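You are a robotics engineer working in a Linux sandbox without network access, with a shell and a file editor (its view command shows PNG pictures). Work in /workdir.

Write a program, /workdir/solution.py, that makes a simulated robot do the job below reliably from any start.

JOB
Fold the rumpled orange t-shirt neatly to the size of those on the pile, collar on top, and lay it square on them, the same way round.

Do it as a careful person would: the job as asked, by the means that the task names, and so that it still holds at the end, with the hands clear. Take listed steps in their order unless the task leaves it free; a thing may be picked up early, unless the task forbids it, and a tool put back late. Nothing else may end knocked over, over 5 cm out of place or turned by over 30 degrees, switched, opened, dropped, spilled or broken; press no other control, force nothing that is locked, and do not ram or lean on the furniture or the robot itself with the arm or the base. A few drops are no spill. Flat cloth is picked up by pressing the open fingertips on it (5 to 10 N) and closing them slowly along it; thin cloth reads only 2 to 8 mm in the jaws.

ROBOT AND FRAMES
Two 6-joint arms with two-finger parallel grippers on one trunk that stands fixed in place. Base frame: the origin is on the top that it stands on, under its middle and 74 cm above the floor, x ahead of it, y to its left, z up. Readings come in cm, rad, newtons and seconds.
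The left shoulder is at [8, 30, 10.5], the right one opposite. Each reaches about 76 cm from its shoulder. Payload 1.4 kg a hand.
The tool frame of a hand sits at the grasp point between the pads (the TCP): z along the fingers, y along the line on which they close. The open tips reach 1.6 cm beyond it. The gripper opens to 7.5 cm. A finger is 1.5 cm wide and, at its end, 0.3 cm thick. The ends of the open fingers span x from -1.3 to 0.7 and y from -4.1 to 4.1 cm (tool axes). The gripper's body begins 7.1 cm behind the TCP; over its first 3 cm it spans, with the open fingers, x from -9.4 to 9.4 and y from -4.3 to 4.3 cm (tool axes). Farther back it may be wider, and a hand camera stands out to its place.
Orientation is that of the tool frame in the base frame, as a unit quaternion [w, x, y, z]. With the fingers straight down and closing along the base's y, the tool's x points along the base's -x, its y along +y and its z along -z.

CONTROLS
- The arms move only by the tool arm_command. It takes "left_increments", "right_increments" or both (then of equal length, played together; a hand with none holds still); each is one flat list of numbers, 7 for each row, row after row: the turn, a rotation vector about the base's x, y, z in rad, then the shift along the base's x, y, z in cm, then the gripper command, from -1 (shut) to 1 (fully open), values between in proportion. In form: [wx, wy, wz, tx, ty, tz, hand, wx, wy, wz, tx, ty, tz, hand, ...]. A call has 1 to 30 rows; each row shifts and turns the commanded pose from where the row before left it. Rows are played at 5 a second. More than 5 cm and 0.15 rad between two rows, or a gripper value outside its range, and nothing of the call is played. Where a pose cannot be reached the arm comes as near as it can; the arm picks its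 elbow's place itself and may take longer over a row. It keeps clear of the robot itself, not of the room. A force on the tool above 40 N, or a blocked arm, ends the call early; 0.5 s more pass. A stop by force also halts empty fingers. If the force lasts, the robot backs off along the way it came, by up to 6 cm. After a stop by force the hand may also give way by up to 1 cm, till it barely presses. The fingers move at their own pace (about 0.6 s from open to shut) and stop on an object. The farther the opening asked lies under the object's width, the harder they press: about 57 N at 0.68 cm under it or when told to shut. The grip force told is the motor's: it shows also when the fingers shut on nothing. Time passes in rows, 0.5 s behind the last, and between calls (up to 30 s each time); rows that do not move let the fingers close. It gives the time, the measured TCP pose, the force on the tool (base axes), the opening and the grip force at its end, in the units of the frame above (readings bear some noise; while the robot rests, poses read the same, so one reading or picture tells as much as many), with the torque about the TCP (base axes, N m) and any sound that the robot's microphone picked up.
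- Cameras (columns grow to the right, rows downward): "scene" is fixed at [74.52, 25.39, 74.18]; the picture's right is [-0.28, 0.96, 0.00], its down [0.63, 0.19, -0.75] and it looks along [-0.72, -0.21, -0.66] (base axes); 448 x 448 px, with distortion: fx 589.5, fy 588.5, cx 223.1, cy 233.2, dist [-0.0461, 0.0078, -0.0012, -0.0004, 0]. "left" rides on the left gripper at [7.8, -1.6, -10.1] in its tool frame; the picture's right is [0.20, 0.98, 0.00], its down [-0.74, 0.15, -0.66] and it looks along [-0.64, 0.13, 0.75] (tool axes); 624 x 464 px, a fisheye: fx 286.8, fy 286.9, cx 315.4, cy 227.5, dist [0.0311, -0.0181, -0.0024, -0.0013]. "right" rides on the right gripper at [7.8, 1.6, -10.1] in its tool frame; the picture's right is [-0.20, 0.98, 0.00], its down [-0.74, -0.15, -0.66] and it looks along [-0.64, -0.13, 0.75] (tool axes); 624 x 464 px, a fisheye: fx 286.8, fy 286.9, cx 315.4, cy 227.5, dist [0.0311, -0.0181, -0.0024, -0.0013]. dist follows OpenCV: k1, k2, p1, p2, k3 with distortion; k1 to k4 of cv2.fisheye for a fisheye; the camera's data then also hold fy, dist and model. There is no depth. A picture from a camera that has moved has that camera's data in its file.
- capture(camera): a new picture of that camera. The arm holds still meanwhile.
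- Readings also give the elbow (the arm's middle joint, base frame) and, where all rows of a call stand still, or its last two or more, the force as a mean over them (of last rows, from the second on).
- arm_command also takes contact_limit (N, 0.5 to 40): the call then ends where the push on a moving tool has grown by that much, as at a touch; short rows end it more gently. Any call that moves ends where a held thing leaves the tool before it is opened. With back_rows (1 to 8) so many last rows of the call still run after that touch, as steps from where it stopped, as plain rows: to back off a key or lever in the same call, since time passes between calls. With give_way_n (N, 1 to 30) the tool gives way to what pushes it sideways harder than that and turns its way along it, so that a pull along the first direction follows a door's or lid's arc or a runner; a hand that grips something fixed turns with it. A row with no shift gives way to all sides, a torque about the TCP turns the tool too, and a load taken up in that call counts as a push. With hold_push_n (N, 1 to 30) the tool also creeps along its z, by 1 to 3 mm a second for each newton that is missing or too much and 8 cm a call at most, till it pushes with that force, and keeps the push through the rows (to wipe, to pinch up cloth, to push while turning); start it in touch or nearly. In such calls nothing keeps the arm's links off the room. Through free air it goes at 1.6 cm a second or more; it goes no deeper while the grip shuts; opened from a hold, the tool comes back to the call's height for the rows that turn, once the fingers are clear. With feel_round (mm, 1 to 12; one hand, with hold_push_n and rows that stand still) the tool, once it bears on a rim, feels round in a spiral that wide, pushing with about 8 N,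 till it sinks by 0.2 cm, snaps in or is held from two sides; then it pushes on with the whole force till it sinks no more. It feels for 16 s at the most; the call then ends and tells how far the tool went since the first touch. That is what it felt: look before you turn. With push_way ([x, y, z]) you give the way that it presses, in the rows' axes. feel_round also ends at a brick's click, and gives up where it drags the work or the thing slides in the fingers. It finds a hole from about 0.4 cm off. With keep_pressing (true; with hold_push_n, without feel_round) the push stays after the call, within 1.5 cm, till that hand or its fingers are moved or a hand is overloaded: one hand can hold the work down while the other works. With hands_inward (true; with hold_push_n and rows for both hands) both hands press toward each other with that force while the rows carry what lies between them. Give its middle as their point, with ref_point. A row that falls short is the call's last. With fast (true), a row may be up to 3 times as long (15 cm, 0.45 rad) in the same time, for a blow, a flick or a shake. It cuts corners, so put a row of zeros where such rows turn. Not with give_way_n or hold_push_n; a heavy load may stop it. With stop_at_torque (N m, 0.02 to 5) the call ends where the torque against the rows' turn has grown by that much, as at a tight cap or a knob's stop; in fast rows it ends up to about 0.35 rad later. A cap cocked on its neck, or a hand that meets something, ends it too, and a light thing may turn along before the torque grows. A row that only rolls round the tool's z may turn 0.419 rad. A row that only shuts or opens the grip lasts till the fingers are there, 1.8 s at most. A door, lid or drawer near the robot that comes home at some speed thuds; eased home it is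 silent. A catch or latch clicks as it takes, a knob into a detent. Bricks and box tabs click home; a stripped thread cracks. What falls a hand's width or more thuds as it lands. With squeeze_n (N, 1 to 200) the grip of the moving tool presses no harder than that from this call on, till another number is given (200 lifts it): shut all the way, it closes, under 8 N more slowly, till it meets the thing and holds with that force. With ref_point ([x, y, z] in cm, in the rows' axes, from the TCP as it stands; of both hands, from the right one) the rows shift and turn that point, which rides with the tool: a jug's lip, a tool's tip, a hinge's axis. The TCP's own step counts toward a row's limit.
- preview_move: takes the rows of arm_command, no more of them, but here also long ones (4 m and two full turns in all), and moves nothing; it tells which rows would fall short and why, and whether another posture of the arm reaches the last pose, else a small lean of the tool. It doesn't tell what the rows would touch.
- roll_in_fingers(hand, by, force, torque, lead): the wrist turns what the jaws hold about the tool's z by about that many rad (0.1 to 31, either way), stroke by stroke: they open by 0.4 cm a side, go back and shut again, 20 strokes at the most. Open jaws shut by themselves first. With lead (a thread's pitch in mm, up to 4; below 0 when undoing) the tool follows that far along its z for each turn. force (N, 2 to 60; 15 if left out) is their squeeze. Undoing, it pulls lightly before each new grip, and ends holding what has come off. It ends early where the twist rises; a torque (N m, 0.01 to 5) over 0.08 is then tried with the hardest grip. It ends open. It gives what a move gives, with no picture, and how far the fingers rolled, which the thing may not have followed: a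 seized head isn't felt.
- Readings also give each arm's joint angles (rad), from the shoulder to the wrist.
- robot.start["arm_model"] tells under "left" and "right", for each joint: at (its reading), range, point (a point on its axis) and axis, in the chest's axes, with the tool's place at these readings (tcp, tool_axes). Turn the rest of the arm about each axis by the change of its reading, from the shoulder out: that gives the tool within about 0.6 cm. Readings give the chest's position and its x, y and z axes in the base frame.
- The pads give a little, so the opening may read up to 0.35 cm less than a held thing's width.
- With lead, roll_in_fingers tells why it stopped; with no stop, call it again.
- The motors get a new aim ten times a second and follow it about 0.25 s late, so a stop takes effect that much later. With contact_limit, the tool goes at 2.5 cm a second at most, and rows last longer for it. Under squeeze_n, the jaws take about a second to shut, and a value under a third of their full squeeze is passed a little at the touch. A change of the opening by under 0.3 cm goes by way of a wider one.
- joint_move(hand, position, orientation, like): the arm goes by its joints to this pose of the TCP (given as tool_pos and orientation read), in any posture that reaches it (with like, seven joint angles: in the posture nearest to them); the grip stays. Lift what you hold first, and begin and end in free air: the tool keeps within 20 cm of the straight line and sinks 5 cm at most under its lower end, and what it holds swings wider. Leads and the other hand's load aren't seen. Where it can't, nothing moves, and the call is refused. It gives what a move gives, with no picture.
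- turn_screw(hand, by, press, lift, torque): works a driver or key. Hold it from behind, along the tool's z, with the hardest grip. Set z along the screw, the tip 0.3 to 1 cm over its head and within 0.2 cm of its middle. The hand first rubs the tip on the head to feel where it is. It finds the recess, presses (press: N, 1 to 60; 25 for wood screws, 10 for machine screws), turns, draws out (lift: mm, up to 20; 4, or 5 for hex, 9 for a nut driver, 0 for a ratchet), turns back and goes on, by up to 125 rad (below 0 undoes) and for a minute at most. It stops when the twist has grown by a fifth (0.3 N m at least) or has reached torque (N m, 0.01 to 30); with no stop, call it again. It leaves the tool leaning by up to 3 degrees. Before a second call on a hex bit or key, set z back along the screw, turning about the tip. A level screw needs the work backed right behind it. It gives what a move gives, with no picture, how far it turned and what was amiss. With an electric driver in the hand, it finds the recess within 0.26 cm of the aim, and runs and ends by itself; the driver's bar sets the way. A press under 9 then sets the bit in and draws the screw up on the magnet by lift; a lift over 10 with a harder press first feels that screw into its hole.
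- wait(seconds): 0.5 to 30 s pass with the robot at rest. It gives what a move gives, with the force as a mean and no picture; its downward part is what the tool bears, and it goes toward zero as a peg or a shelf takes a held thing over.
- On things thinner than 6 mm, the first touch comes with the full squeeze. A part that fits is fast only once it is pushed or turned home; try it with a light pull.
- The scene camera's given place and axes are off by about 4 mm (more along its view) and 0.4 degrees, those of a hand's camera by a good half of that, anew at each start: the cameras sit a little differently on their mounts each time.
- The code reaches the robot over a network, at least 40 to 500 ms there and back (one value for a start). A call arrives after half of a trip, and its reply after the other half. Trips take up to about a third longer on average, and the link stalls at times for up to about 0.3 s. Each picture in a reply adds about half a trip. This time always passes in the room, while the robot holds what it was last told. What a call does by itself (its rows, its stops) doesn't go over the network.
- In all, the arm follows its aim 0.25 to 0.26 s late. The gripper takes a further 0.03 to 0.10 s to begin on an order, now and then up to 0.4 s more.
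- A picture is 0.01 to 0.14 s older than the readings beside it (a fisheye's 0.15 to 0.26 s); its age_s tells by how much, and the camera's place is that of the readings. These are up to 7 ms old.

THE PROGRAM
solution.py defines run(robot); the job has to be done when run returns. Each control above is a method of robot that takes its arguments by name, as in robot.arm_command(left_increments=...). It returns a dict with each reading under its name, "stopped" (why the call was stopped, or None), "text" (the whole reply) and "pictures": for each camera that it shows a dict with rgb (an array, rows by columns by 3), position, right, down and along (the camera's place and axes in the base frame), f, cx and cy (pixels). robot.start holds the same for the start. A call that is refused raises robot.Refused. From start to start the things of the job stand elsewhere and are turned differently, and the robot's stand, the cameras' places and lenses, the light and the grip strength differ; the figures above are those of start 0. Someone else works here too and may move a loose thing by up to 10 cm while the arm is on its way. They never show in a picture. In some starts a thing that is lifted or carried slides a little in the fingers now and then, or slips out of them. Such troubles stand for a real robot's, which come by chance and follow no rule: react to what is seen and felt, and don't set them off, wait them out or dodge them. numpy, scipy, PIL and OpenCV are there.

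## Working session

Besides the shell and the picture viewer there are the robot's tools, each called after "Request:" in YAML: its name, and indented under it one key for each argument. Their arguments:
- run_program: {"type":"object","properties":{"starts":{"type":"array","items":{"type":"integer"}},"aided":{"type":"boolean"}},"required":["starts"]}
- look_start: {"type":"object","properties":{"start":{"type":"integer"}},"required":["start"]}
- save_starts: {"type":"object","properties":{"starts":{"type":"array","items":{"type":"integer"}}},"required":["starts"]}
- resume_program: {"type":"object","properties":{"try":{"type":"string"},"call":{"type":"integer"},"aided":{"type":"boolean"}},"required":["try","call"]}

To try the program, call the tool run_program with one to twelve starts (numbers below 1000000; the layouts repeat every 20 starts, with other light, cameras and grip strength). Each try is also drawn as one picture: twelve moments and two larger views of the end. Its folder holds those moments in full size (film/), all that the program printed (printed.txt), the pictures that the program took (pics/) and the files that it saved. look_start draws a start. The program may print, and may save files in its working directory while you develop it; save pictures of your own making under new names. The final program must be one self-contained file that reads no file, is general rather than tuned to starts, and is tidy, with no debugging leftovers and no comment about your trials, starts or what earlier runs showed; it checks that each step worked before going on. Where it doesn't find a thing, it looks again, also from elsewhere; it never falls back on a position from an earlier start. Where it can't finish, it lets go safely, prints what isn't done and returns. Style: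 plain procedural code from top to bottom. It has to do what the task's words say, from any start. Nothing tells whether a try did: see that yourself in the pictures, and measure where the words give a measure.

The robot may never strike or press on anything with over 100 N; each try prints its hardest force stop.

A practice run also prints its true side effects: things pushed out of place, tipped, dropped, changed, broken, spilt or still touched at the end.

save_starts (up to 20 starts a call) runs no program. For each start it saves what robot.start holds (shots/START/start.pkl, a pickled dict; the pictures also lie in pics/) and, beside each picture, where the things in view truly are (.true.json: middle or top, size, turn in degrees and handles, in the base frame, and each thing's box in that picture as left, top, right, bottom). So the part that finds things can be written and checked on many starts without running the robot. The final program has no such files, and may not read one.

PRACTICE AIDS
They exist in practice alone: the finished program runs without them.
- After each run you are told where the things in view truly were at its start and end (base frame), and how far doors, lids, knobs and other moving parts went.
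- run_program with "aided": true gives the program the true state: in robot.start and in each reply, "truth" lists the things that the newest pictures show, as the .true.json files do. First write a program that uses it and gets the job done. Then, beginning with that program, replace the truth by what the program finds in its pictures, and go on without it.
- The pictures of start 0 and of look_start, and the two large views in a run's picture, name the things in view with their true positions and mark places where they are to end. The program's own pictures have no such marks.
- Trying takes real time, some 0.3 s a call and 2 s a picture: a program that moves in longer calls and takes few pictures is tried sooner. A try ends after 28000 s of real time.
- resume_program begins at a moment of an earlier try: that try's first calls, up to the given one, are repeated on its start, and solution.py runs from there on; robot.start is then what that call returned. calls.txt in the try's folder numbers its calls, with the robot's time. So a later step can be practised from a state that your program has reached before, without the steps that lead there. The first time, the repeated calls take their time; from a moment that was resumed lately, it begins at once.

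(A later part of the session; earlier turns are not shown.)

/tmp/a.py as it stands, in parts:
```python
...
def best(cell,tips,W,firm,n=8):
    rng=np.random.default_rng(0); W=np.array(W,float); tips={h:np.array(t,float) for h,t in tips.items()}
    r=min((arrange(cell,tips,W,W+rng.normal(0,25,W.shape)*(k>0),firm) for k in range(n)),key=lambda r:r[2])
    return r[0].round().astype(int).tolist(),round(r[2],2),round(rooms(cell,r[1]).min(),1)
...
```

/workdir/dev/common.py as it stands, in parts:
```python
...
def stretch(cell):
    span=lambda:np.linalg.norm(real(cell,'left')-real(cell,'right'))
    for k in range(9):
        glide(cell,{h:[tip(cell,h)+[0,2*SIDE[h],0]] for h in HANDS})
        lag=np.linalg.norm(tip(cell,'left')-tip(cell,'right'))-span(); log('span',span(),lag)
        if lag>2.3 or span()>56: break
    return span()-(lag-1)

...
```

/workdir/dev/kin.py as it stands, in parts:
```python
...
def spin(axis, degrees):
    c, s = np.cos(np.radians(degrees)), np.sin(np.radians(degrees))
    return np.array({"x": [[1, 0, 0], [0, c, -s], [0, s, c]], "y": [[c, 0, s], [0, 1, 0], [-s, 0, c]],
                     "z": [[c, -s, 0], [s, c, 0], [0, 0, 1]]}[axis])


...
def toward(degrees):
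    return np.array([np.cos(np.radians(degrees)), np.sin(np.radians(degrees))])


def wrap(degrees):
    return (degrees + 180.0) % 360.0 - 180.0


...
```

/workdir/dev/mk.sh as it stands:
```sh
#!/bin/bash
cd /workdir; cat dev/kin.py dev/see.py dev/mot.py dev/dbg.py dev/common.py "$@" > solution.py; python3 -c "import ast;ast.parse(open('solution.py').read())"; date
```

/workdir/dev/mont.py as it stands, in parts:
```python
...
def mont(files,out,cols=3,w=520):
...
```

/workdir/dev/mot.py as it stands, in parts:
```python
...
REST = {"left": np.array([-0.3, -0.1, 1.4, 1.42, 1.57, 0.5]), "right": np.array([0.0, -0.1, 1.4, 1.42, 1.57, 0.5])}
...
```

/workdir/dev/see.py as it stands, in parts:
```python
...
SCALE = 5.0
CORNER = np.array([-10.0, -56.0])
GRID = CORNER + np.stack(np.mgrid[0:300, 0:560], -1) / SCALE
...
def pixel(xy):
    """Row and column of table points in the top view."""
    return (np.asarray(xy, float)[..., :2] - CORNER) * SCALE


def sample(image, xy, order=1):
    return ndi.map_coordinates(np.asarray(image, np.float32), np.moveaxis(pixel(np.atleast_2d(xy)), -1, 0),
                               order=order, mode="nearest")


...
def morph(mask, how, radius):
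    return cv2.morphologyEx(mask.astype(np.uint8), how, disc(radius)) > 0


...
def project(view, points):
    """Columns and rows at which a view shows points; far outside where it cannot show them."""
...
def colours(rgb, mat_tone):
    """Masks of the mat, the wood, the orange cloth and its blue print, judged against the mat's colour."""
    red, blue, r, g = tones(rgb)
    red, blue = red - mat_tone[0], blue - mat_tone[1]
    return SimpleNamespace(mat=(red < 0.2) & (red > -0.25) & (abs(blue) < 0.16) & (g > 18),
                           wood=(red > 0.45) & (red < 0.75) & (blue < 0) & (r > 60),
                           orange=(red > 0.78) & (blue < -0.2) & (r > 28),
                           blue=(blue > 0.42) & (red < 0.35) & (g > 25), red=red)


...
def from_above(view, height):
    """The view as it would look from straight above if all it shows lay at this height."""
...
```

```bash
cd /workdir && cat dev/fake.py dev/v.py dev/mont.py dev/dl.sh dev/emb.py; cat /tmp/a.py; ls runs/008_start0 runs/016_start8; ls shots | head -30; nproc; free -g
```

```text
"""Kinematic stand-in for dry runs: catches crashes and unreachable poses before a real try."""
import sys,os,pickle,json,copy
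src=open('/workdir/solution.py').read(); os.makedirs('/tmp/dry',exist_ok=True); os.chdir('/tmp/dry'); os.system('rm -f /tmp/dry/*')
exec(compile(src,'/workdir/solution.py','exec'))
class Fake:
    class Refused(Exception): pass
    def __init__(s,i):
        s.start=pickle.load(open(f'/workdir/shots/{i}/start.pkl','rb')); s.truth=json.load(open(f'/workdir/shots/{i}/pics/000_scene.true.json'))['things']
        s.sh=[x for x in s.truth if x['name'].startswith('folded')][0]['centre'][1]+27.5
        s.P={h:[np.array(s.start[h+'_tool_pos']),matrix(s.start[h+'_orientation']),1] for h in HANDS}; s.t=0; s.m={}; s.rays={}
        for n,p in s.start['pictures'].items():
            pos,R=s.P[n][:2] if n in HANDS else (np.zeros(3),np.eye(3))
            s.m[n]=(R.T@(p['position']-pos),R.T@np.array([p['right'],p['down'],p['along']]).T)
            H,W=p['rgb'].shape[:2]; s.rays[n]=rays(p,np.stack(np.mgrid[0:H,0:W][::-1],-1)).reshape(H,W,3)
        s.tex=np.zeros(GRID.shape[:2]+(3,),'u1'); s.tex[:]=(170,128,88); X,Y=GRID[...,0],GRID[...,1]-s.sh
        s.tex[(X>-5)&(X<43)&(Y>-16)&(Y<42)]=(70,100,80); s.tex[(X>44)|(Y<-43)]=(140,130,120)
        s.tex[(abs(X-28.5)<11.5)&(abs(Y+27.5)<9.5)]=(190,103,48); s.bare=s.tex.copy()
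        c=s.truth[0]['centre']; s.tex[np.hypot(X-c[0],Y+s.sh-c[1])<10]=(190,103,48)
        s.start['pictures']={n:s.capture(n)['pictures'][n] for n in s.m}; s.start['truth']=s.truth
    def capture(s,camera):
        pos,R=s.P[camera][:2] if camera in HANDS else (np.zeros(3),np.eye(3)); o=pos+R@s.m[camera][0]; A=R@s.m[camera][1]
        d=s.rays[camera]@A.T; P=o+d*(o[2]/np.maximum(-d[...,2],1e-3))[...,None]; px=pixel(P).astype('f4')
        p=dict(s.start['pictures'][camera]); p.update(position=o,right=A[:,0],down=A[:,1],along=A[:,2],rgb=cv2.remap(s.tex,px[...,1],px[...,0],cv2.INTER_LINEAR,borderValue=(140,130,120)))
        return dict(pictures={camera:p},truth=s.truth,text='',stopped=None)
    def arm_command(s,**kw):
        for h in HANDS:
            rows=np.reshape(kw.get(h+'_increments',[]),(-1,7)); assert len(rows)<=30
            for r in rows:
                k=3 if kw.get("fast") else 1; assert np.linalg.norm(r[:3])<=.15*k and np.linalg.norm(r[3:6])<=5*k and abs(r[6])<=1
                s.P[h]=[s.P[h][0]+r[3:6],Rot.from_rotvec(r[:3]).as_matrix()@s.P[h][1],r[6]]
                q=joints_for(h,*s.P[h][:2])
                if (q<LOW-[0,0,.25,0,0,0]).any() or (q>HIGH).any(): print('LIMIT',DBG.n,h,joints_for(h,*s.P[h][:2]))
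            if len(rows): n=len(rows)
        s.t+=n*.2+.8; r=dict(stopped=None,text='',clock=round(s.t,1),pictures={})
        for h in HANDS:
            r.update({h+'_tool_pos':s.P[h][0].copy(),h+'_orientation':np.roll(Rot.from_matrix(s.P[h][1]).as_quat(),1),h+'_ft_force':[0,0,0],h+'_ft_torque':[0,0,0],h+'_finger_gap':round(max(.26,(s.P[h][2]+1)*3.75),2),h+'_grip_force':10})
        return r
if __name__=='__main__':
    for i in sys.argv[1:]: DBG.n=0; f=Fake(int(i)); run(f); print(i,'ok',round(f.t),'s',DBG.n,'calls')
import sys,pickle,glob,os
sys.path.insert(0,'/workdir/dev')
for f in ('kin','see','mot','dbg','common'): exec(open(f'/workdir/dev/{f}.py').read())
log=print
from mont import mont
def load(run,start,k=-1,what='views'):
    return pickle.load(open(sorted(glob.glob(f'/workdir/runs/{run:03d}_start{start}/*_{what}.pkl'))[k],'rb'))
def zoom(v,x0,x1,y0,y1,s=10,h=.3,grid=False):
    X,Y=np.mgrid[x0:x1:1/s,y0:y1:1/s]; P=np.dstack([X,Y,X*0+h])
    im=cv2.remap(np.ascontiguousarray(v.picture['rgb'][...,::-1]),*project(v,P),cv2.INTER_CUBIC)
    if grid:
        for x in range(int(np.ceil(x0/5))*5,int(x1),5): cv2.line(im,(0,int((x-x0)*s)),(8,int((x-x0)*s)),(255,255,255)); cv2.putText(im,str(x),(9,int((x-x0)*s)+4),0,.35,(255,255,255))
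        for y in range(int(np.ceil(y0/5))*5,int(y1),5): cv2.line(im,(int((y-y0)*s),0),(int((y-y0)*s),8),(255,255,255)); cv2.putText(im,str(y),(int((y-y0)*s)-6,18),0,.35,(255,255,255))
    return im
import sys,cv2,numpy as np,os
def mont(files,out,cols=3,w=520):
    ims=[]
    for f in files:
        im=cv2.imread(f) if isinstance(f,str) else f
        im=cv2.resize(im,(w,int(im.shape[0]*w/im.shape[1])),interpolation=cv2.INTER_AREA if w<im.shape[1] else cv2.INTER_CUBIC)
        if isinstance(f,str):
            p=f.split('/'); lab=(p[1].split('_start')[-1]+' ' if len(p)>2 else '')+os.path.basename(f)[:-4]
            cv2.putText(im,lab,(4,14),0,.45,(255,255,0),1)
        ims.append(im)
    rows=[]
    for i in range(0,len(ims),cols):
        r=ims[i:i+cols]; h=max(x.shape[0] for x in r)
        r=[np.pad(x,((0,h-x.shape[0]),(0,0),(0,0))) for x in r]+[np.zeros((h,w,3),'u1')]*(cols-len(r))
        rows.append(np.hstack(r))
    cv2.imwrite(out,np.vstack(rows))
if __name__=='__main__': mont(sys.argv[3:],'/workdir/pics/t.png',int(sys.argv[1]),int(sys.argv[2]))
grep -v cap ${1:-/tmp/dry/log.txt} | sed 's/err[^|]*gap/g/g; s/real [0-9]*//; s/  */ /g; s/tip //g' | cut -c1-${2:-170}
import sys,pickle,glob,numpy as np
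out='\nCAL=['
for d in sys.argv[1:]:
    e,m=pickle.load(open(glob.glob(f'runs/{d}/*_cal.pkl')[0],'rb'))
    import json; p=json.load(open(f'runs/{d}/pics/000_scene.json'))['position']
    out+=repr((p,{k:v.round(5).tolist() for k,v in e.items()},m.round(3).tolist()))+','
out+=''']
def recall(cell):
    p=cell.robot.capture(camera='scene')['pictures']['scene']['position']
    _,e,m=min(CAL,key=lambda c:np.linalg.norm(np.array(c[0])-p))
    cell.errors={k:np.array(v) for k,v in e.items()}; cell.mat=np.array(m); cell.pile=np.array([28.5,-cell.mat[3]-11.5]); cell.wall=-cell.mat[3]-27
'''
open('dev/calib.py','w').write(out)
exec(open('/workdir/dev/v.py').read())
def mk(sh=0):
    return SimpleNamespace(errors={n:np.zeros(18) for n in HANDS},aim=dict(REST),pile=np.array([28.5,-27.5+sh]),wall=-43+sh)
def best(cell,tips,W,firm,n=8):
    rng=np.random.default_rng(0); W=np.array(W,float); tips={h:np.array(t,float) for h,t in tips.items()}
    r=min((arrange(cell,tips,W,W+rng.normal(0,25,W.shape)*(k>0),firm) for k in range(n)),key=lambda r:r[2])
    return r[0].round().astype(int).tolist(),round(r[2],2),round(rooms(cell,r[1]).min(),1)
if __name__=='__main__':
  for sh in (0,-10):
    cell=mk(sh)
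    for x,z in ((17,27),(19,27),(21,27),(24,27),(27,27),(20,22),(39,6),(19,6),(42,27)):
        print(sh,x,z,[best(cell,{'left':[x,-20.5+sh,z],'right':[x,-34.5+sh,z]},[[-90,20,0],[y,0,0]],LOOSE,4) for y in (90,-90)])
runs/008_start0:
019_cal.pkl
019_top.jpg
019_views.pkl
029_top.jpg
029_views.pkl
042_top.jpg
042_views.pkl
057_top.jpg
057_views.pkl
calls.txt
film
film.png
log.txt
pics
printed.txt
solution.py

runs/016_start8:
005_top.jpg
005_views.pkl
020_top.jpg
020_views.pkl
035_top.jpg
035_views.pkl
calls.txt
film
film.png
log.txt
pics
printed.txt
solution.py
0
1
10
11
12
13
14
15
16
17
18
19
2
3
4
5
6
7
8
9
2
               total        used        free      shared  buff/cache   available
Mem:               3           0           3           0           0           3
Swap:              0           0           0
```

```bash
cd /workdir && python3 dev/mont.py 4 400 $(for s in 0 1 4 5 7; do ls runs/008_start$s/*_top.jpg; done)
```

```text
(no output)
```

View /workdir/pics/t.png

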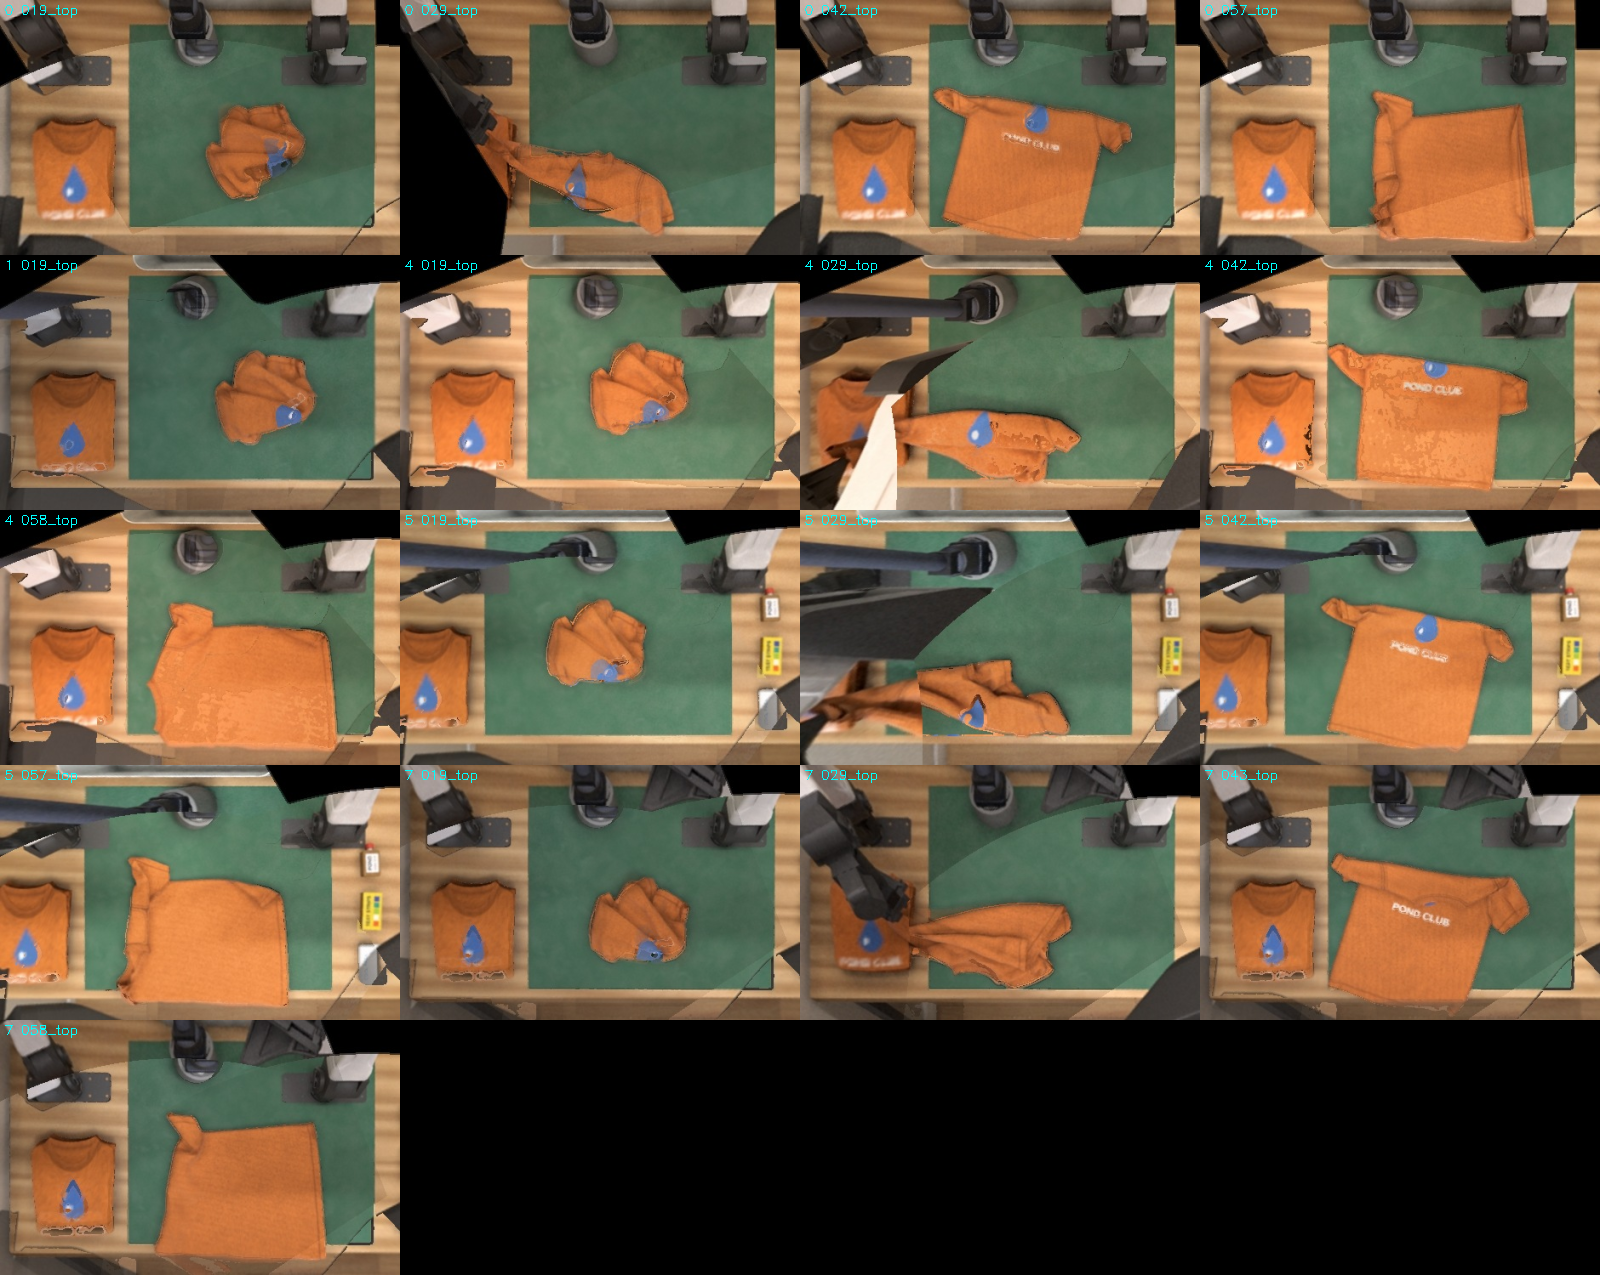

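View /workdir/start0/pics/000_scene.png

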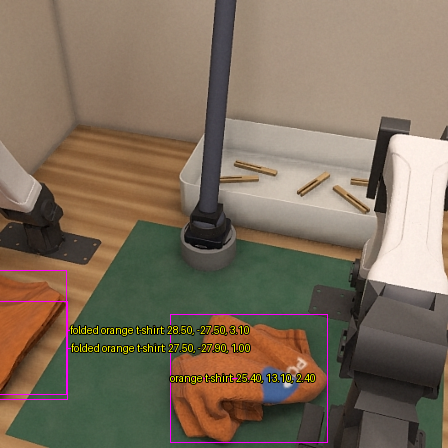

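View /workdir/runs/008_start0/film.png

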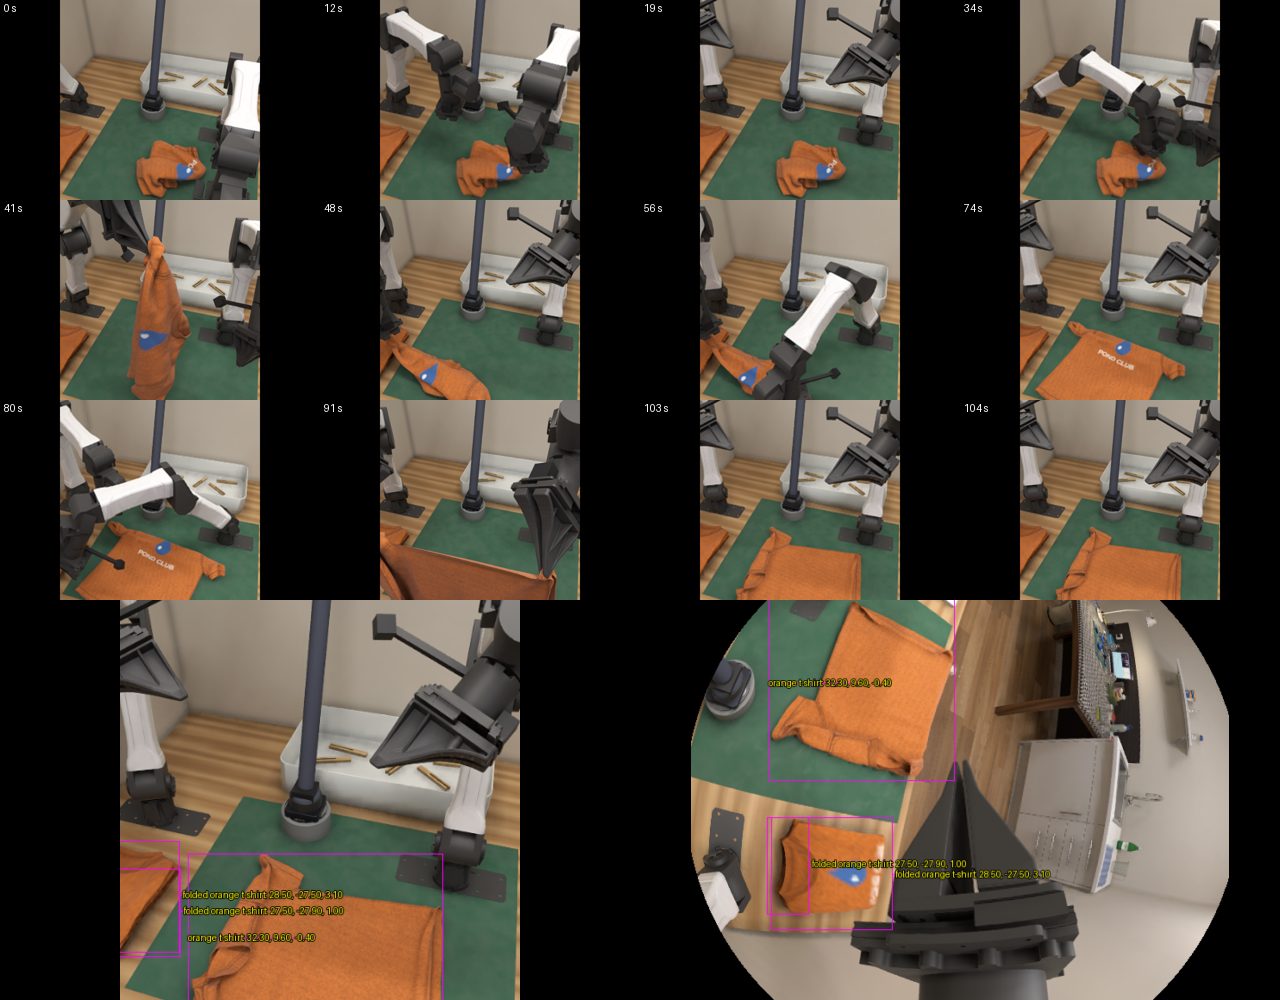

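```bash
cd /workdir && python3 dev/mont.py 3 520 $(ls runs/012_start8/*_top.jpg | tail -5 | head -3) $(ls runs/014_start8/*_top.jpg | head -3)  runs/016_start8/*_top.jpg; dev/dl.sh runs/016_start8/log.txt 200 | head -40
```

```text
# 2 t 162.1 rows 2 | l [29.6 17.8 39.6] [ 69 -16 -51] g 0.24 | r [21.1 -8.6 41.1] [-38 -16 55] g 0.33
box -1.5 [ 17. 36.2 -16. 27.4]
pinch [[-130. 39. -3.]
 [ -15. 20. 4.]] 1.15
# 6 t 168.4 rows 23 | l [35.5 -8.2 8.4] [-124 38 0] g 3.96 | r [ 16.6 -16.2 8.7] [-17 17 0] g 4.05
ROOM -1.0 [((24, 17), -1.0), ((24, 17), 0.0)]
# 7 t 176.7 rows 12 | l [ 33.3 -12.9 0.5] [-129 41 -3] g 0.37 | r [ 19. -12.1 0.3] [-16 20 5] g 0.31
# 10 t 182.7 rows 22 | l [34.1 23.5 2.7] [-114 12 -16] g 0.37 | r [20. 24. 2.6] [ 6 22 23] g 0.29
# 14 t 184.5 rows 3 | l [34.1 24.8 2.4] [-114 12 -17] g 2.05 | r [20.2 25.2 2.9] [ 6 22 24] g 2.02
# 15 t 186.4 rows 5 | l [34.2 28.3 2.4] [-108 13 -16] g 2.05 | r [20.1 28.5 3.1] [16 27 29] g 2.02
# 16 t 188.0 rows 4 | l [34.1 28.5 10.1] [-96 12 -3] g 2.05 | r [20.3 28.8 10.2] [10 31 29] g 2.02
# 17 t 193.3 rows 23 | l [29.6 17.9 39. ] [ 69 -16 -50] g 0.26 | r [21. -8.6 41.4] [-38 -15 56] g 0.24
box 14.0 [22.9 42.9 2.9 22.1]
pinch [[-90. 3. -12.]
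 [ 91. 30. -12.]] 0.06
# 21 t 199.1 rows 22 | l [38.1 28.2 8.5] [-89 4 -6] g 6.05 | r [18.6 15.9 9. ] [ 90 31 -11] g 5.98
# 22 t 212.6 rows 12 | l [35.4 24.3 0.2] [-89 2 -14] g 0.68 | r [21.4 21.3 1. ] [ 91 34 -15] g 0.77
# 25 t 217.6 rows 18 | l [40.6 -0. 19. ] [-82 28 5] g 0.64 | r [27.4 -3.8 19.5] [ 89 30 -29] g 0.73
# 29 t 221.5 rows 13 | l [37.4 14.6 1.7] [-89 1 -12] g 0.64 | r [24. 11.4 1.8] [ 89 20 -12] g 0.73
# 30 t 222.7 rows 3 | l [37.4 14.7 1.6] [-90 1 -12] g 5.94 | r [23.5 11.3 1.8] [ 89 20 -12] g 6.05
# 31 t 224.5 rows 4 | l [37.5 15. 8.7] [-89 5 -4] g 5.94 | r [23.1 11.4 8.7] [ 90 22 -11] g 6.05
# 32 t 229.8 rows 23 | l [29.6 17.8 39. ] [ 69 -16 -51] g 0.22 | r [21.3 -8.6 40.9] [-38 -16 55] g 0.22
```

View /workdir/pics/t.png

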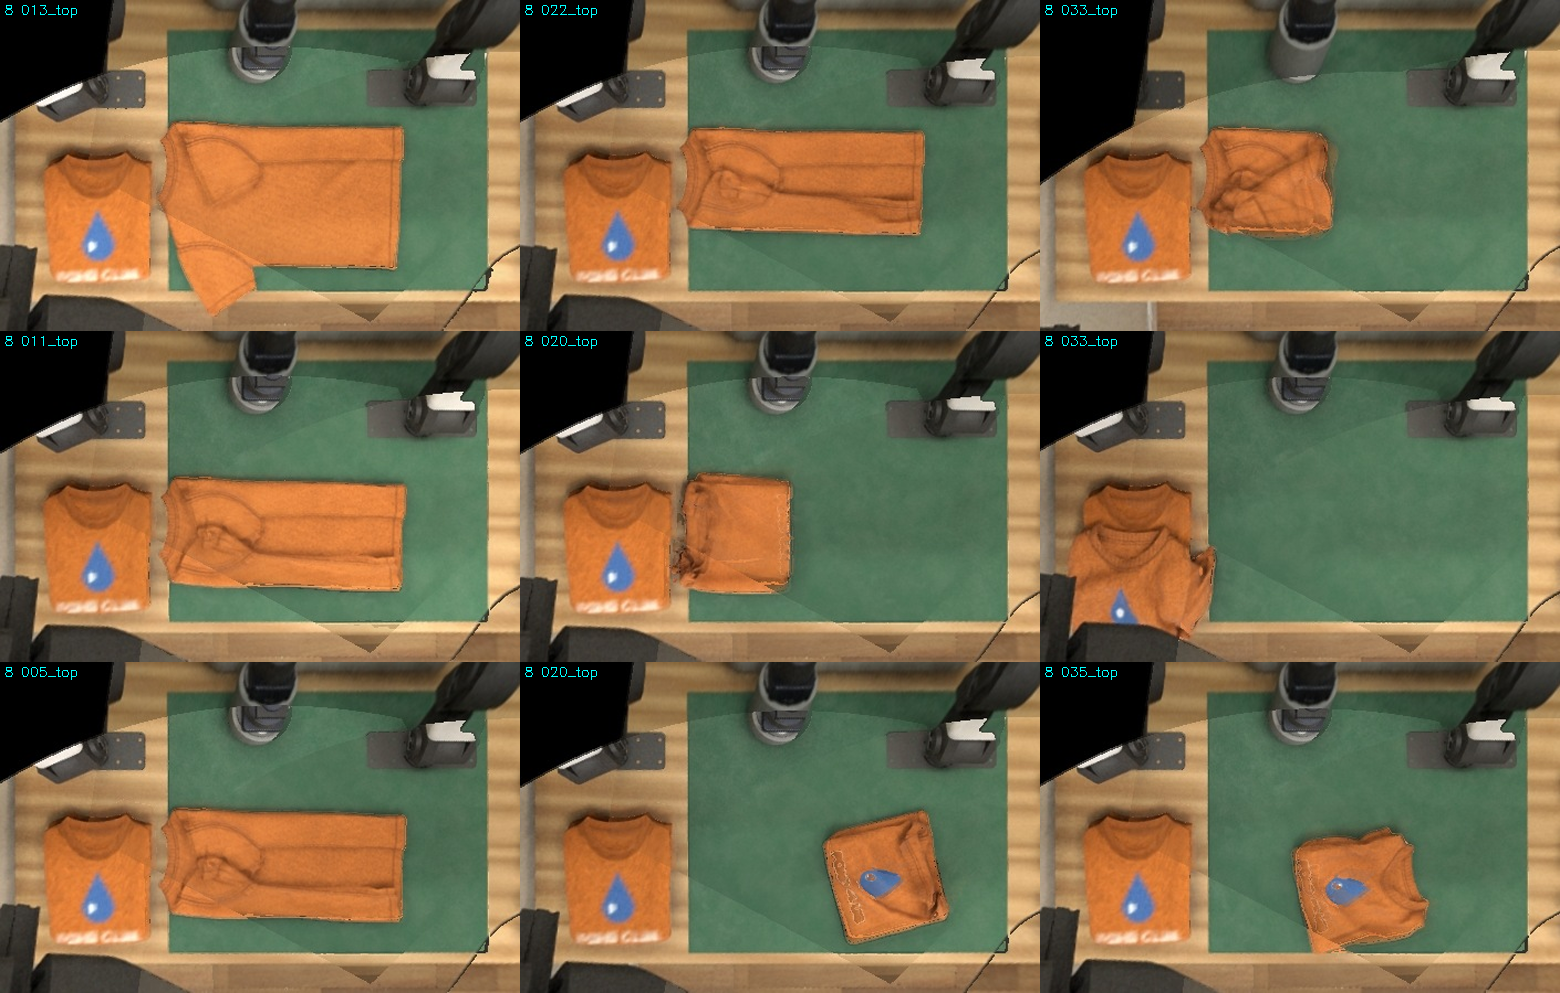

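```bash
cd /workdir && python3 - <<'E'
import re
s=open('dev/see.py').read()
s=s.replace('''"""Masks of the mat, the wood, the orange cloth and its blue print, judged against the mat's colour."""''','''"""Masks of the mat, the wood, the orange cloth and its print, judged against the mat's colour."""''')
s=s.replace('''                           orange=(red > 0.78) & (blue < -0.2) & (r > 28),
                           blue=(blue > 0.42) & (red < 0.35) & (g > 25), red=red)''','''                           warm=(red > 0.58) & (blue < -0.12) & (r > 28),
                           orange=(red - blue > 1.03) & (red > 0.66) & (r > 28),
                           blue=(blue > 0.42) & (red < 0.35) & (g > 25), glow=red - blue, light=g)''')
open('dev/see.py','w').write(s)
E
cat > dev/find.py <<'E'


# ---------------------------------------------------------------- finding the shirt

HALF_PATTERN = np.array([[16, 0], [16, 26.3], [20.1, 25.2], [24.6, 33.2], [14.2, 39.3], [6.6, 42.2], [5.3, 43.4]])
PATTERN = np.vstack([HALF_PATTERN, [0, 42.2], HALF_PATTERN[::-1] * [-1, 1]])
PATTERN_MIDDLE = np.array([0.0, 22.0])
BADGE = np.array([0.0, 28.5])


def on_mat(cell, points, margin):
    return np.all([points @ toward(cell.mat[4] + 90 * side) < cell.mat[side] - margin for side in range(4)], axis=0)


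def largest(mask):
    labels = ndi.label(mask)[0]
    return labels == 1 + np.argmax(np.bincount(labels.ravel(), minlength=2)[1:])


def area(mask):
    return mask.sum() / SCALE ** 2


def distances(mask):
    """How far (cm) each place lies outside a mask; negative inside."""
    return np.where(mask, 0.5 - ndi.distance_transform_edt(mask), ndi.distance_transform_edt(~mask) - 0.5) / SCALE


def border(mask):
    contours = cv2.findContours(mask.astype(np.uint8), cv2.RETR_EXTERNAL, cv2.CHAIN_APPROX_NONE)[0]
    return CORNER + max(contours, key=len)[:, 0, ::-1] / SCALE


def silhouette(cell, views, height=0.3):
    """The cloth on the mat: its mask, where the views tell anything, its outline and the print that shows."""
    tops = [from_above(view, height) for view in views]
    vote = sum(top.sharp ** 2 * top.seen * (1.0 * (top.warm | top.blue) - 1.5 * top.mat) for top in tops)
    vote = vote * on_mat(cell, GRID, 0.6)
    mask = ndi.binary_fill_holes(largest(morph(morph(vote > 0, cv2.MORPH_OPEN, 0.4), cv2.MORPH_CLOSE, 0.6)))
    if area(mask) < 12:
        return None
    known = morph(vote != 0, cv2.MORPH_CLOSE, 0.6) | mask
    rim = border(mask)
    inner, pale = morph(mask, cv2.MORPH_ERODE, 1.0), []
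    for top in tops:
        cloth = inner & ndi.binary_fill_holes(top.warm | top.blue)
        if cloth.any():
            pale.append(cloth & (top.glow < np.median(top.glow[cloth]) - 0.35))
    return SimpleNamespace(mask=mask, known=known, outside=distances(mask), middle=GRID[mask].mean(0),
                           rim=rim[sample(morph(known, cv2.MORPH_ERODE, 0.6), rim) > 0.5],
                           badge=GRID[mask & morph(np.any([top.blue for top in tops], axis=0), cv2.MORPH_OPEN, 0.4)],
                           printed=max(map(area, pale), default=0))


def pattern_distances():
    cut = np.zeros((400, 400), np.uint8)
    cv2.fillPoly(cut, [np.round(16 * ((PATTERN - PATTERN_MIDDLE) * SCALE + 200)[:, ::-1]).astype(np.int32)], 1, shift=4)
    return distances(cut > 0) + 0.5 / SCALE


PATTERN_DISTANCES = pattern_distances()
PATTERN_RIM = np.vstack([np.linspace(a, b, int(np.linalg.norm(b - a) / 1.5) + 1, endpoint=False)
                         for a, b in zip(PATTERN, np.roll(PATTERN, -1, 0))])


def warp(lie):
    """A lie tells how the shirt lies: its middle, its turn, its fold's heading and offset, its shear and stretch."""
    return spin("z", lie[2])[:2, :2] @ [[1 + lie[6] / 100, lie[5] / 100], [lie[5] / 100, 1 + lie[7] / 100]]


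def past_fold(lie, points):
    return points @ toward(lie[3]) - lie[4]


def mirrored(lie, points):
    return points - 2 * past_fold(lie, points)[..., None] * toward(lie[3])


def unfolded(lie, marks):
    return lie[:2] + (np.asarray(marks, float) - PATTERN_MIDDLE) @ warp(lie).T


def on_table(lie, marks):
    points = unfolded(lie, marks)
    return np.where(past_fold(lie, points)[..., None] > 0, mirrored(lie, points), points)


def in_pattern(lie, points):
    return (points - lie[:2]) @ np.linalg.inv(warp(lie)).T + PATTERN_MIDDLE


def off_pattern(lie, points):
    pixels = (in_pattern(lie, np.atleast_2d(points)) - PATTERN_MIDDLE) * SCALE + 200
    return ndi.map_coordinates(PATTERN_DISTANCES, np.moveaxis(pixels, -1, 0), order=1, mode="nearest")


def off_shirt(lie, points):
    return np.maximum(np.minimum(off_pattern(lie, points), off_pattern(lie, mirrored(lie, points))),
                      past_fold(lie, points))


def straight_edges(cloth):
    """Heading and offset of the longest straight pieces of the outline that have nearly all cloth behind them."""
    found, inside = [], GRID[::5, ::5][cloth.mask[::5, ::5]]
    for way in np.arange(-180, 180, 2.0):
        offsets = np.percentile(inside @ toward(way), 92) + np.arange(0, 8, 0.3)
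        counts = (abs(cloth.rim @ toward(way) - offsets[:, None]) < 0.6).sum(1)
        found.append((counts.max() * (1.5 - 0.5 * toward(way)[0]), way, offsets[counts.argmax()]))
    edges = []
    for _, way, offset in sorted(found, reverse=True):
        if all(abs(wrap(way - other)) > 20 for other, _ in edges):
            edges.append((way, offset))
    return edges[:3]


def rough_lies(cloth):
    """The lies, with one of the outline's straight edges for a fold, that cover the cloth best."""
    table = np.stack(np.mgrid[-35:85, -70:85], -1).astype(float)
    stamp = np.stack(np.mgrid[-30:31, -30:31], -1).astype(float)
    lies = []
    for edge in straight_edges(cloth):
        fold, found = np.r_[0, 0, 0, edge], []
        past = past_fold(fold, table) > 0
        points = np.where(past[..., None], mirrored(fold, table), table)
        worth = sample(cloth.mask, points) * np.where(past, 0.3, 1) - 2 * sample(cloth.known & ~cloth.mask, points)
        for turn in range(0, 360, 10):
            shape = off_pattern(np.r_[0, 0, turn, np.zeros(5)], stamp) < 0
            score = cv2.matchTemplate(worth.astype(np.float32), shape.astype(np.float32), cv2.TM_CCORR)
            place = table[np.unravel_index(score.argmax(), score.shape)] + 30
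            found.append((score.max(), np.r_[place, turn, edge, 0, 0, 0]))
        peaks = [own for i, own in enumerate(found) if own[0] >= max(found[i - 1][0], found[(i + 1) % 36][0])]
        lies += [lie for _, lie in sorted(peaks, key=lambda peak: -peak[0])[:5]]
    return lies


def fit_shirt(cloth):
    """The lie of a smooth shirt with one fold that matches the silhouette best, and the places that differ."""
    bare = -distances(cloth.known & ~cloth.mask)

    def misses(lie):
        return np.r_[off_shirt(lie, cloth.rim[::5]), np.maximum(sample(bare, on_table(lie, PATTERN_RIM)), 0),
                     np.repeat(lie[5:] * [0.1, 0.2, 0.2], 4)]

    def differing(lie):
        return morph(cloth.known & ((off_shirt(lie, GRID) < 0) != cloth.mask), cv2.MORPH_OPEN, 0.2)

    def badness(lie):
        astray = np.linalg.norm(cloth.badge - on_table(lie, BADGE), axis=1) > 7
        return area(differing(lie)) + 10 * area(astray)

    lie = min((least_squares(misses, lie, loss="cauchy", f_scale=1.0, ftol=1e-3, diff_step=None, max_nfev=40).x
               for lie in rough_lies(cloth)), key=badness)
    return lie, differing(lie), badness(lie)
E
cat > dev/dbg2.py <<'E'
def fuse(views,height=0.3):
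    tops=[from_above(v,height) for v in views]
    w=[t.sharp**6*t.seen*(1e-3+(t.warm|t.blue|t.mat|t.wood))+1e-12 for t in tops]
    return (sum(x[...,None]*t.rgb for x,t in zip(w,tops))/sum(w)[...,None]).astype('u1')
def draw(views,cloth=None,lie=None,points=(),text='',polys=(),height=.3):
    im=np.ascontiguousarray(fuse(views,height)); px=lambda p:np.round(pixel(p)[...,::-1]).astype(np.int32)
    if cloth is not None:
        r=px(cloth.rim); im[r[:,1],r[:,0]]=(255,255,255)
    if lie is not None: cv2.polylines(im,[px(on_table(lie,PATTERN_RIM))],True,(0,0,255))
    for p in polys: cv2.polylines(im,[px(p)],True,(0,255,255))
    for p,c in zip(points,((255,0,0),(0,255,0),(255,255,0),(255,0,255))*9): cv2.circle(im,tuple(int(v) for v in px(p)),4,c,-1)
    im=np.ascontiguousarray(im[60:,30:520]); cv2.putText(im,text,(4,32),0,.45,(255,255,255),1)
    return im
E
cat > dev/v.py <<'E'
import sys,pickle,glob,os,time
sys.path.insert(0,'/workdir/dev')
for f in ('kin','see','mot','find','dbg','dbg2'): exec(compile(open(f'/workdir/dev/{f}.py').read(),f'/workdir/dev/{f}.py','exec'))
log=print
from mont import mont
def load(run,start,k=-1,what='views'):
    return pickle.load(open(sorted(glob.glob(f'/workdir/runs/{run:03d}_start{start}/*_{what}.pkl'))[k],'rb'))
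def cell_of(run,start):
    e,m=load(run,start,0,'cal'); return SimpleNamespace(errors=e,mat=m,aim=dict(REST),pile=np.array([28.5,-m[3]-11.5]),wall=-m[3]-27)
def zoom(v,x0,x1,y0,y1,s=10,h=.3,grid=False):
    X,Y=np.mgrid[x0:x1:1/s,y0:y1:1/s]; P=np.dstack([X,Y,X*0+h])
    im=cv2.remap(np.ascontiguousarray(v.picture['rgb'][...,::-1]),*project(v,P),cv2.INTER_CUBIC)
    if grid:
        for x in range(int(np.ceil(x0/5))*5,int(x1),5): cv2.line(im,(0,int((x-x0)*s)),(8,int((x-x0)*s)),(255,255,255)); cv2.putText(im,str(x),(9,int((x-x0)*s)+4),0,.35,(255,255,255))
        for y in range(int(np.ceil(y0/5))*5,int(y1),5): cv2.line(im,(int((y-y0)*s),0),(int((y-y0)*s),8),(255,255,255)); cv2.putText(im,str(y),(int((y-y0)*s)-6,18),0,.35,(255,255,255))
    return im
E
cat > /tmp/t1.py <<'E'
exec(open('/workdir/dev/v.py').read())
ims=[]
for s,k in [(s,k) for s in (0,4,5,7,8,10,12,13,14) for k in (2,3)]+[(0,0),(5,0)]:
    try: cell=cell_of(8,s); views=load(8,s,k)
    except Exception: continue
    t=time.time(); c=silhouette(cell,views); t1=time.time(); lie,d,bad=fit_shirt(c)
    print(s,k,lie,round(bad),round(area(c.mask)),c.printed,round(t1-t,2),round(time.time()-t1,2))
    ims.append(draw(views,c,lie,text=f'{s} {k} bad {bad:.0f}')[...,::-1])
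mont(ims,'/workdir/pics/t.png',4,490)
E
python3 /tmp/t1.py
```

```text
0 2 [ 24.1    7.98  77.24 169.07 -12.69   0.05   0.41  -1.31] 16 1000 47.96 0.14 1.43
0 3 [ 33.5    9.21 186.95 -91.18   4.53  -1.46   0.07   0.12] 8 999 0.0 0.12 1.23
4 2 [ 21.55   8.27  86.31 170.97 -13.46   0.58   0.63   0.47] 8 993 36.12 0.12 1.24
4 3 [ 33.71  10.55 186.04 167.33 -12.35   0.67   1.55  -1.91] 19 1064 0.84 0.13 1.26
5 2 [ 23.69   5.38  76.63 169.74 -13.18   2.91   1.05  -0.23] 30 997 47.68 0.13 1.32
5 3 [ 32.96   1.64 186.01 168.65 -15.37  -0.89   0.84 -11.35] 38 979 0.0 0.14 1.47
7 2 [ 26.48   5.48  72.21 171.35 -13.14  -1.1    0.7    0.09] 8 1043 31.16 0.12 1.38
7 3 [ 32.68   6.71 187.46 -98.09   2.57  -1.49  -1.13   3.67] 28 988 0.0 0.11 1.5
8 2 [ 24.19  12.02  82.58 168.6  -11.81  -1.27  -0.24  -0.77] 44 966 2.8 0.12 1.23
8 3 [ 33.39   9.37 180.26 171.5  -14.58   0.32   1.8   -3.24] 16 1027 59.72 0.12 1.41
12 2 [ 23.95   9.68  76.31 168.5  -12.33   0.15   0.15  -0.22] 23 986 46.52 0.1 0.91
12 3 [ 34.01  10.4  186.78 -90.43   5.66   6.22   1.8    1.34] 23 1014 1.16 0.11 1.5
13 2 [ 11.49   4.84 280.39 169.41 -12.88   3.83   0.42  -6.71] 50 773 1.36 0.11 1.55
14 2 [ 23.43   5.8   79.58 169.7  -13.5    0.75  -0.14  -0.59] 22 979 46.6 0.12 1.2
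14 3 [ 32.68   4.46 183.95 -98.78   7.14   4.89  -6.51   1.04] 24 1009 0.0 0.12 1.46
0 0 [   4.88  -36.88  336.46 -180.34  -18.     -0.68    0.32    0.81] 579 333 20.2 0.11 1.07
5 0 [ -6.78  51.58  28.57 149.24  -9.6    2.53   0.11   2.56] 743 358 19.56 0.09 0.8
```

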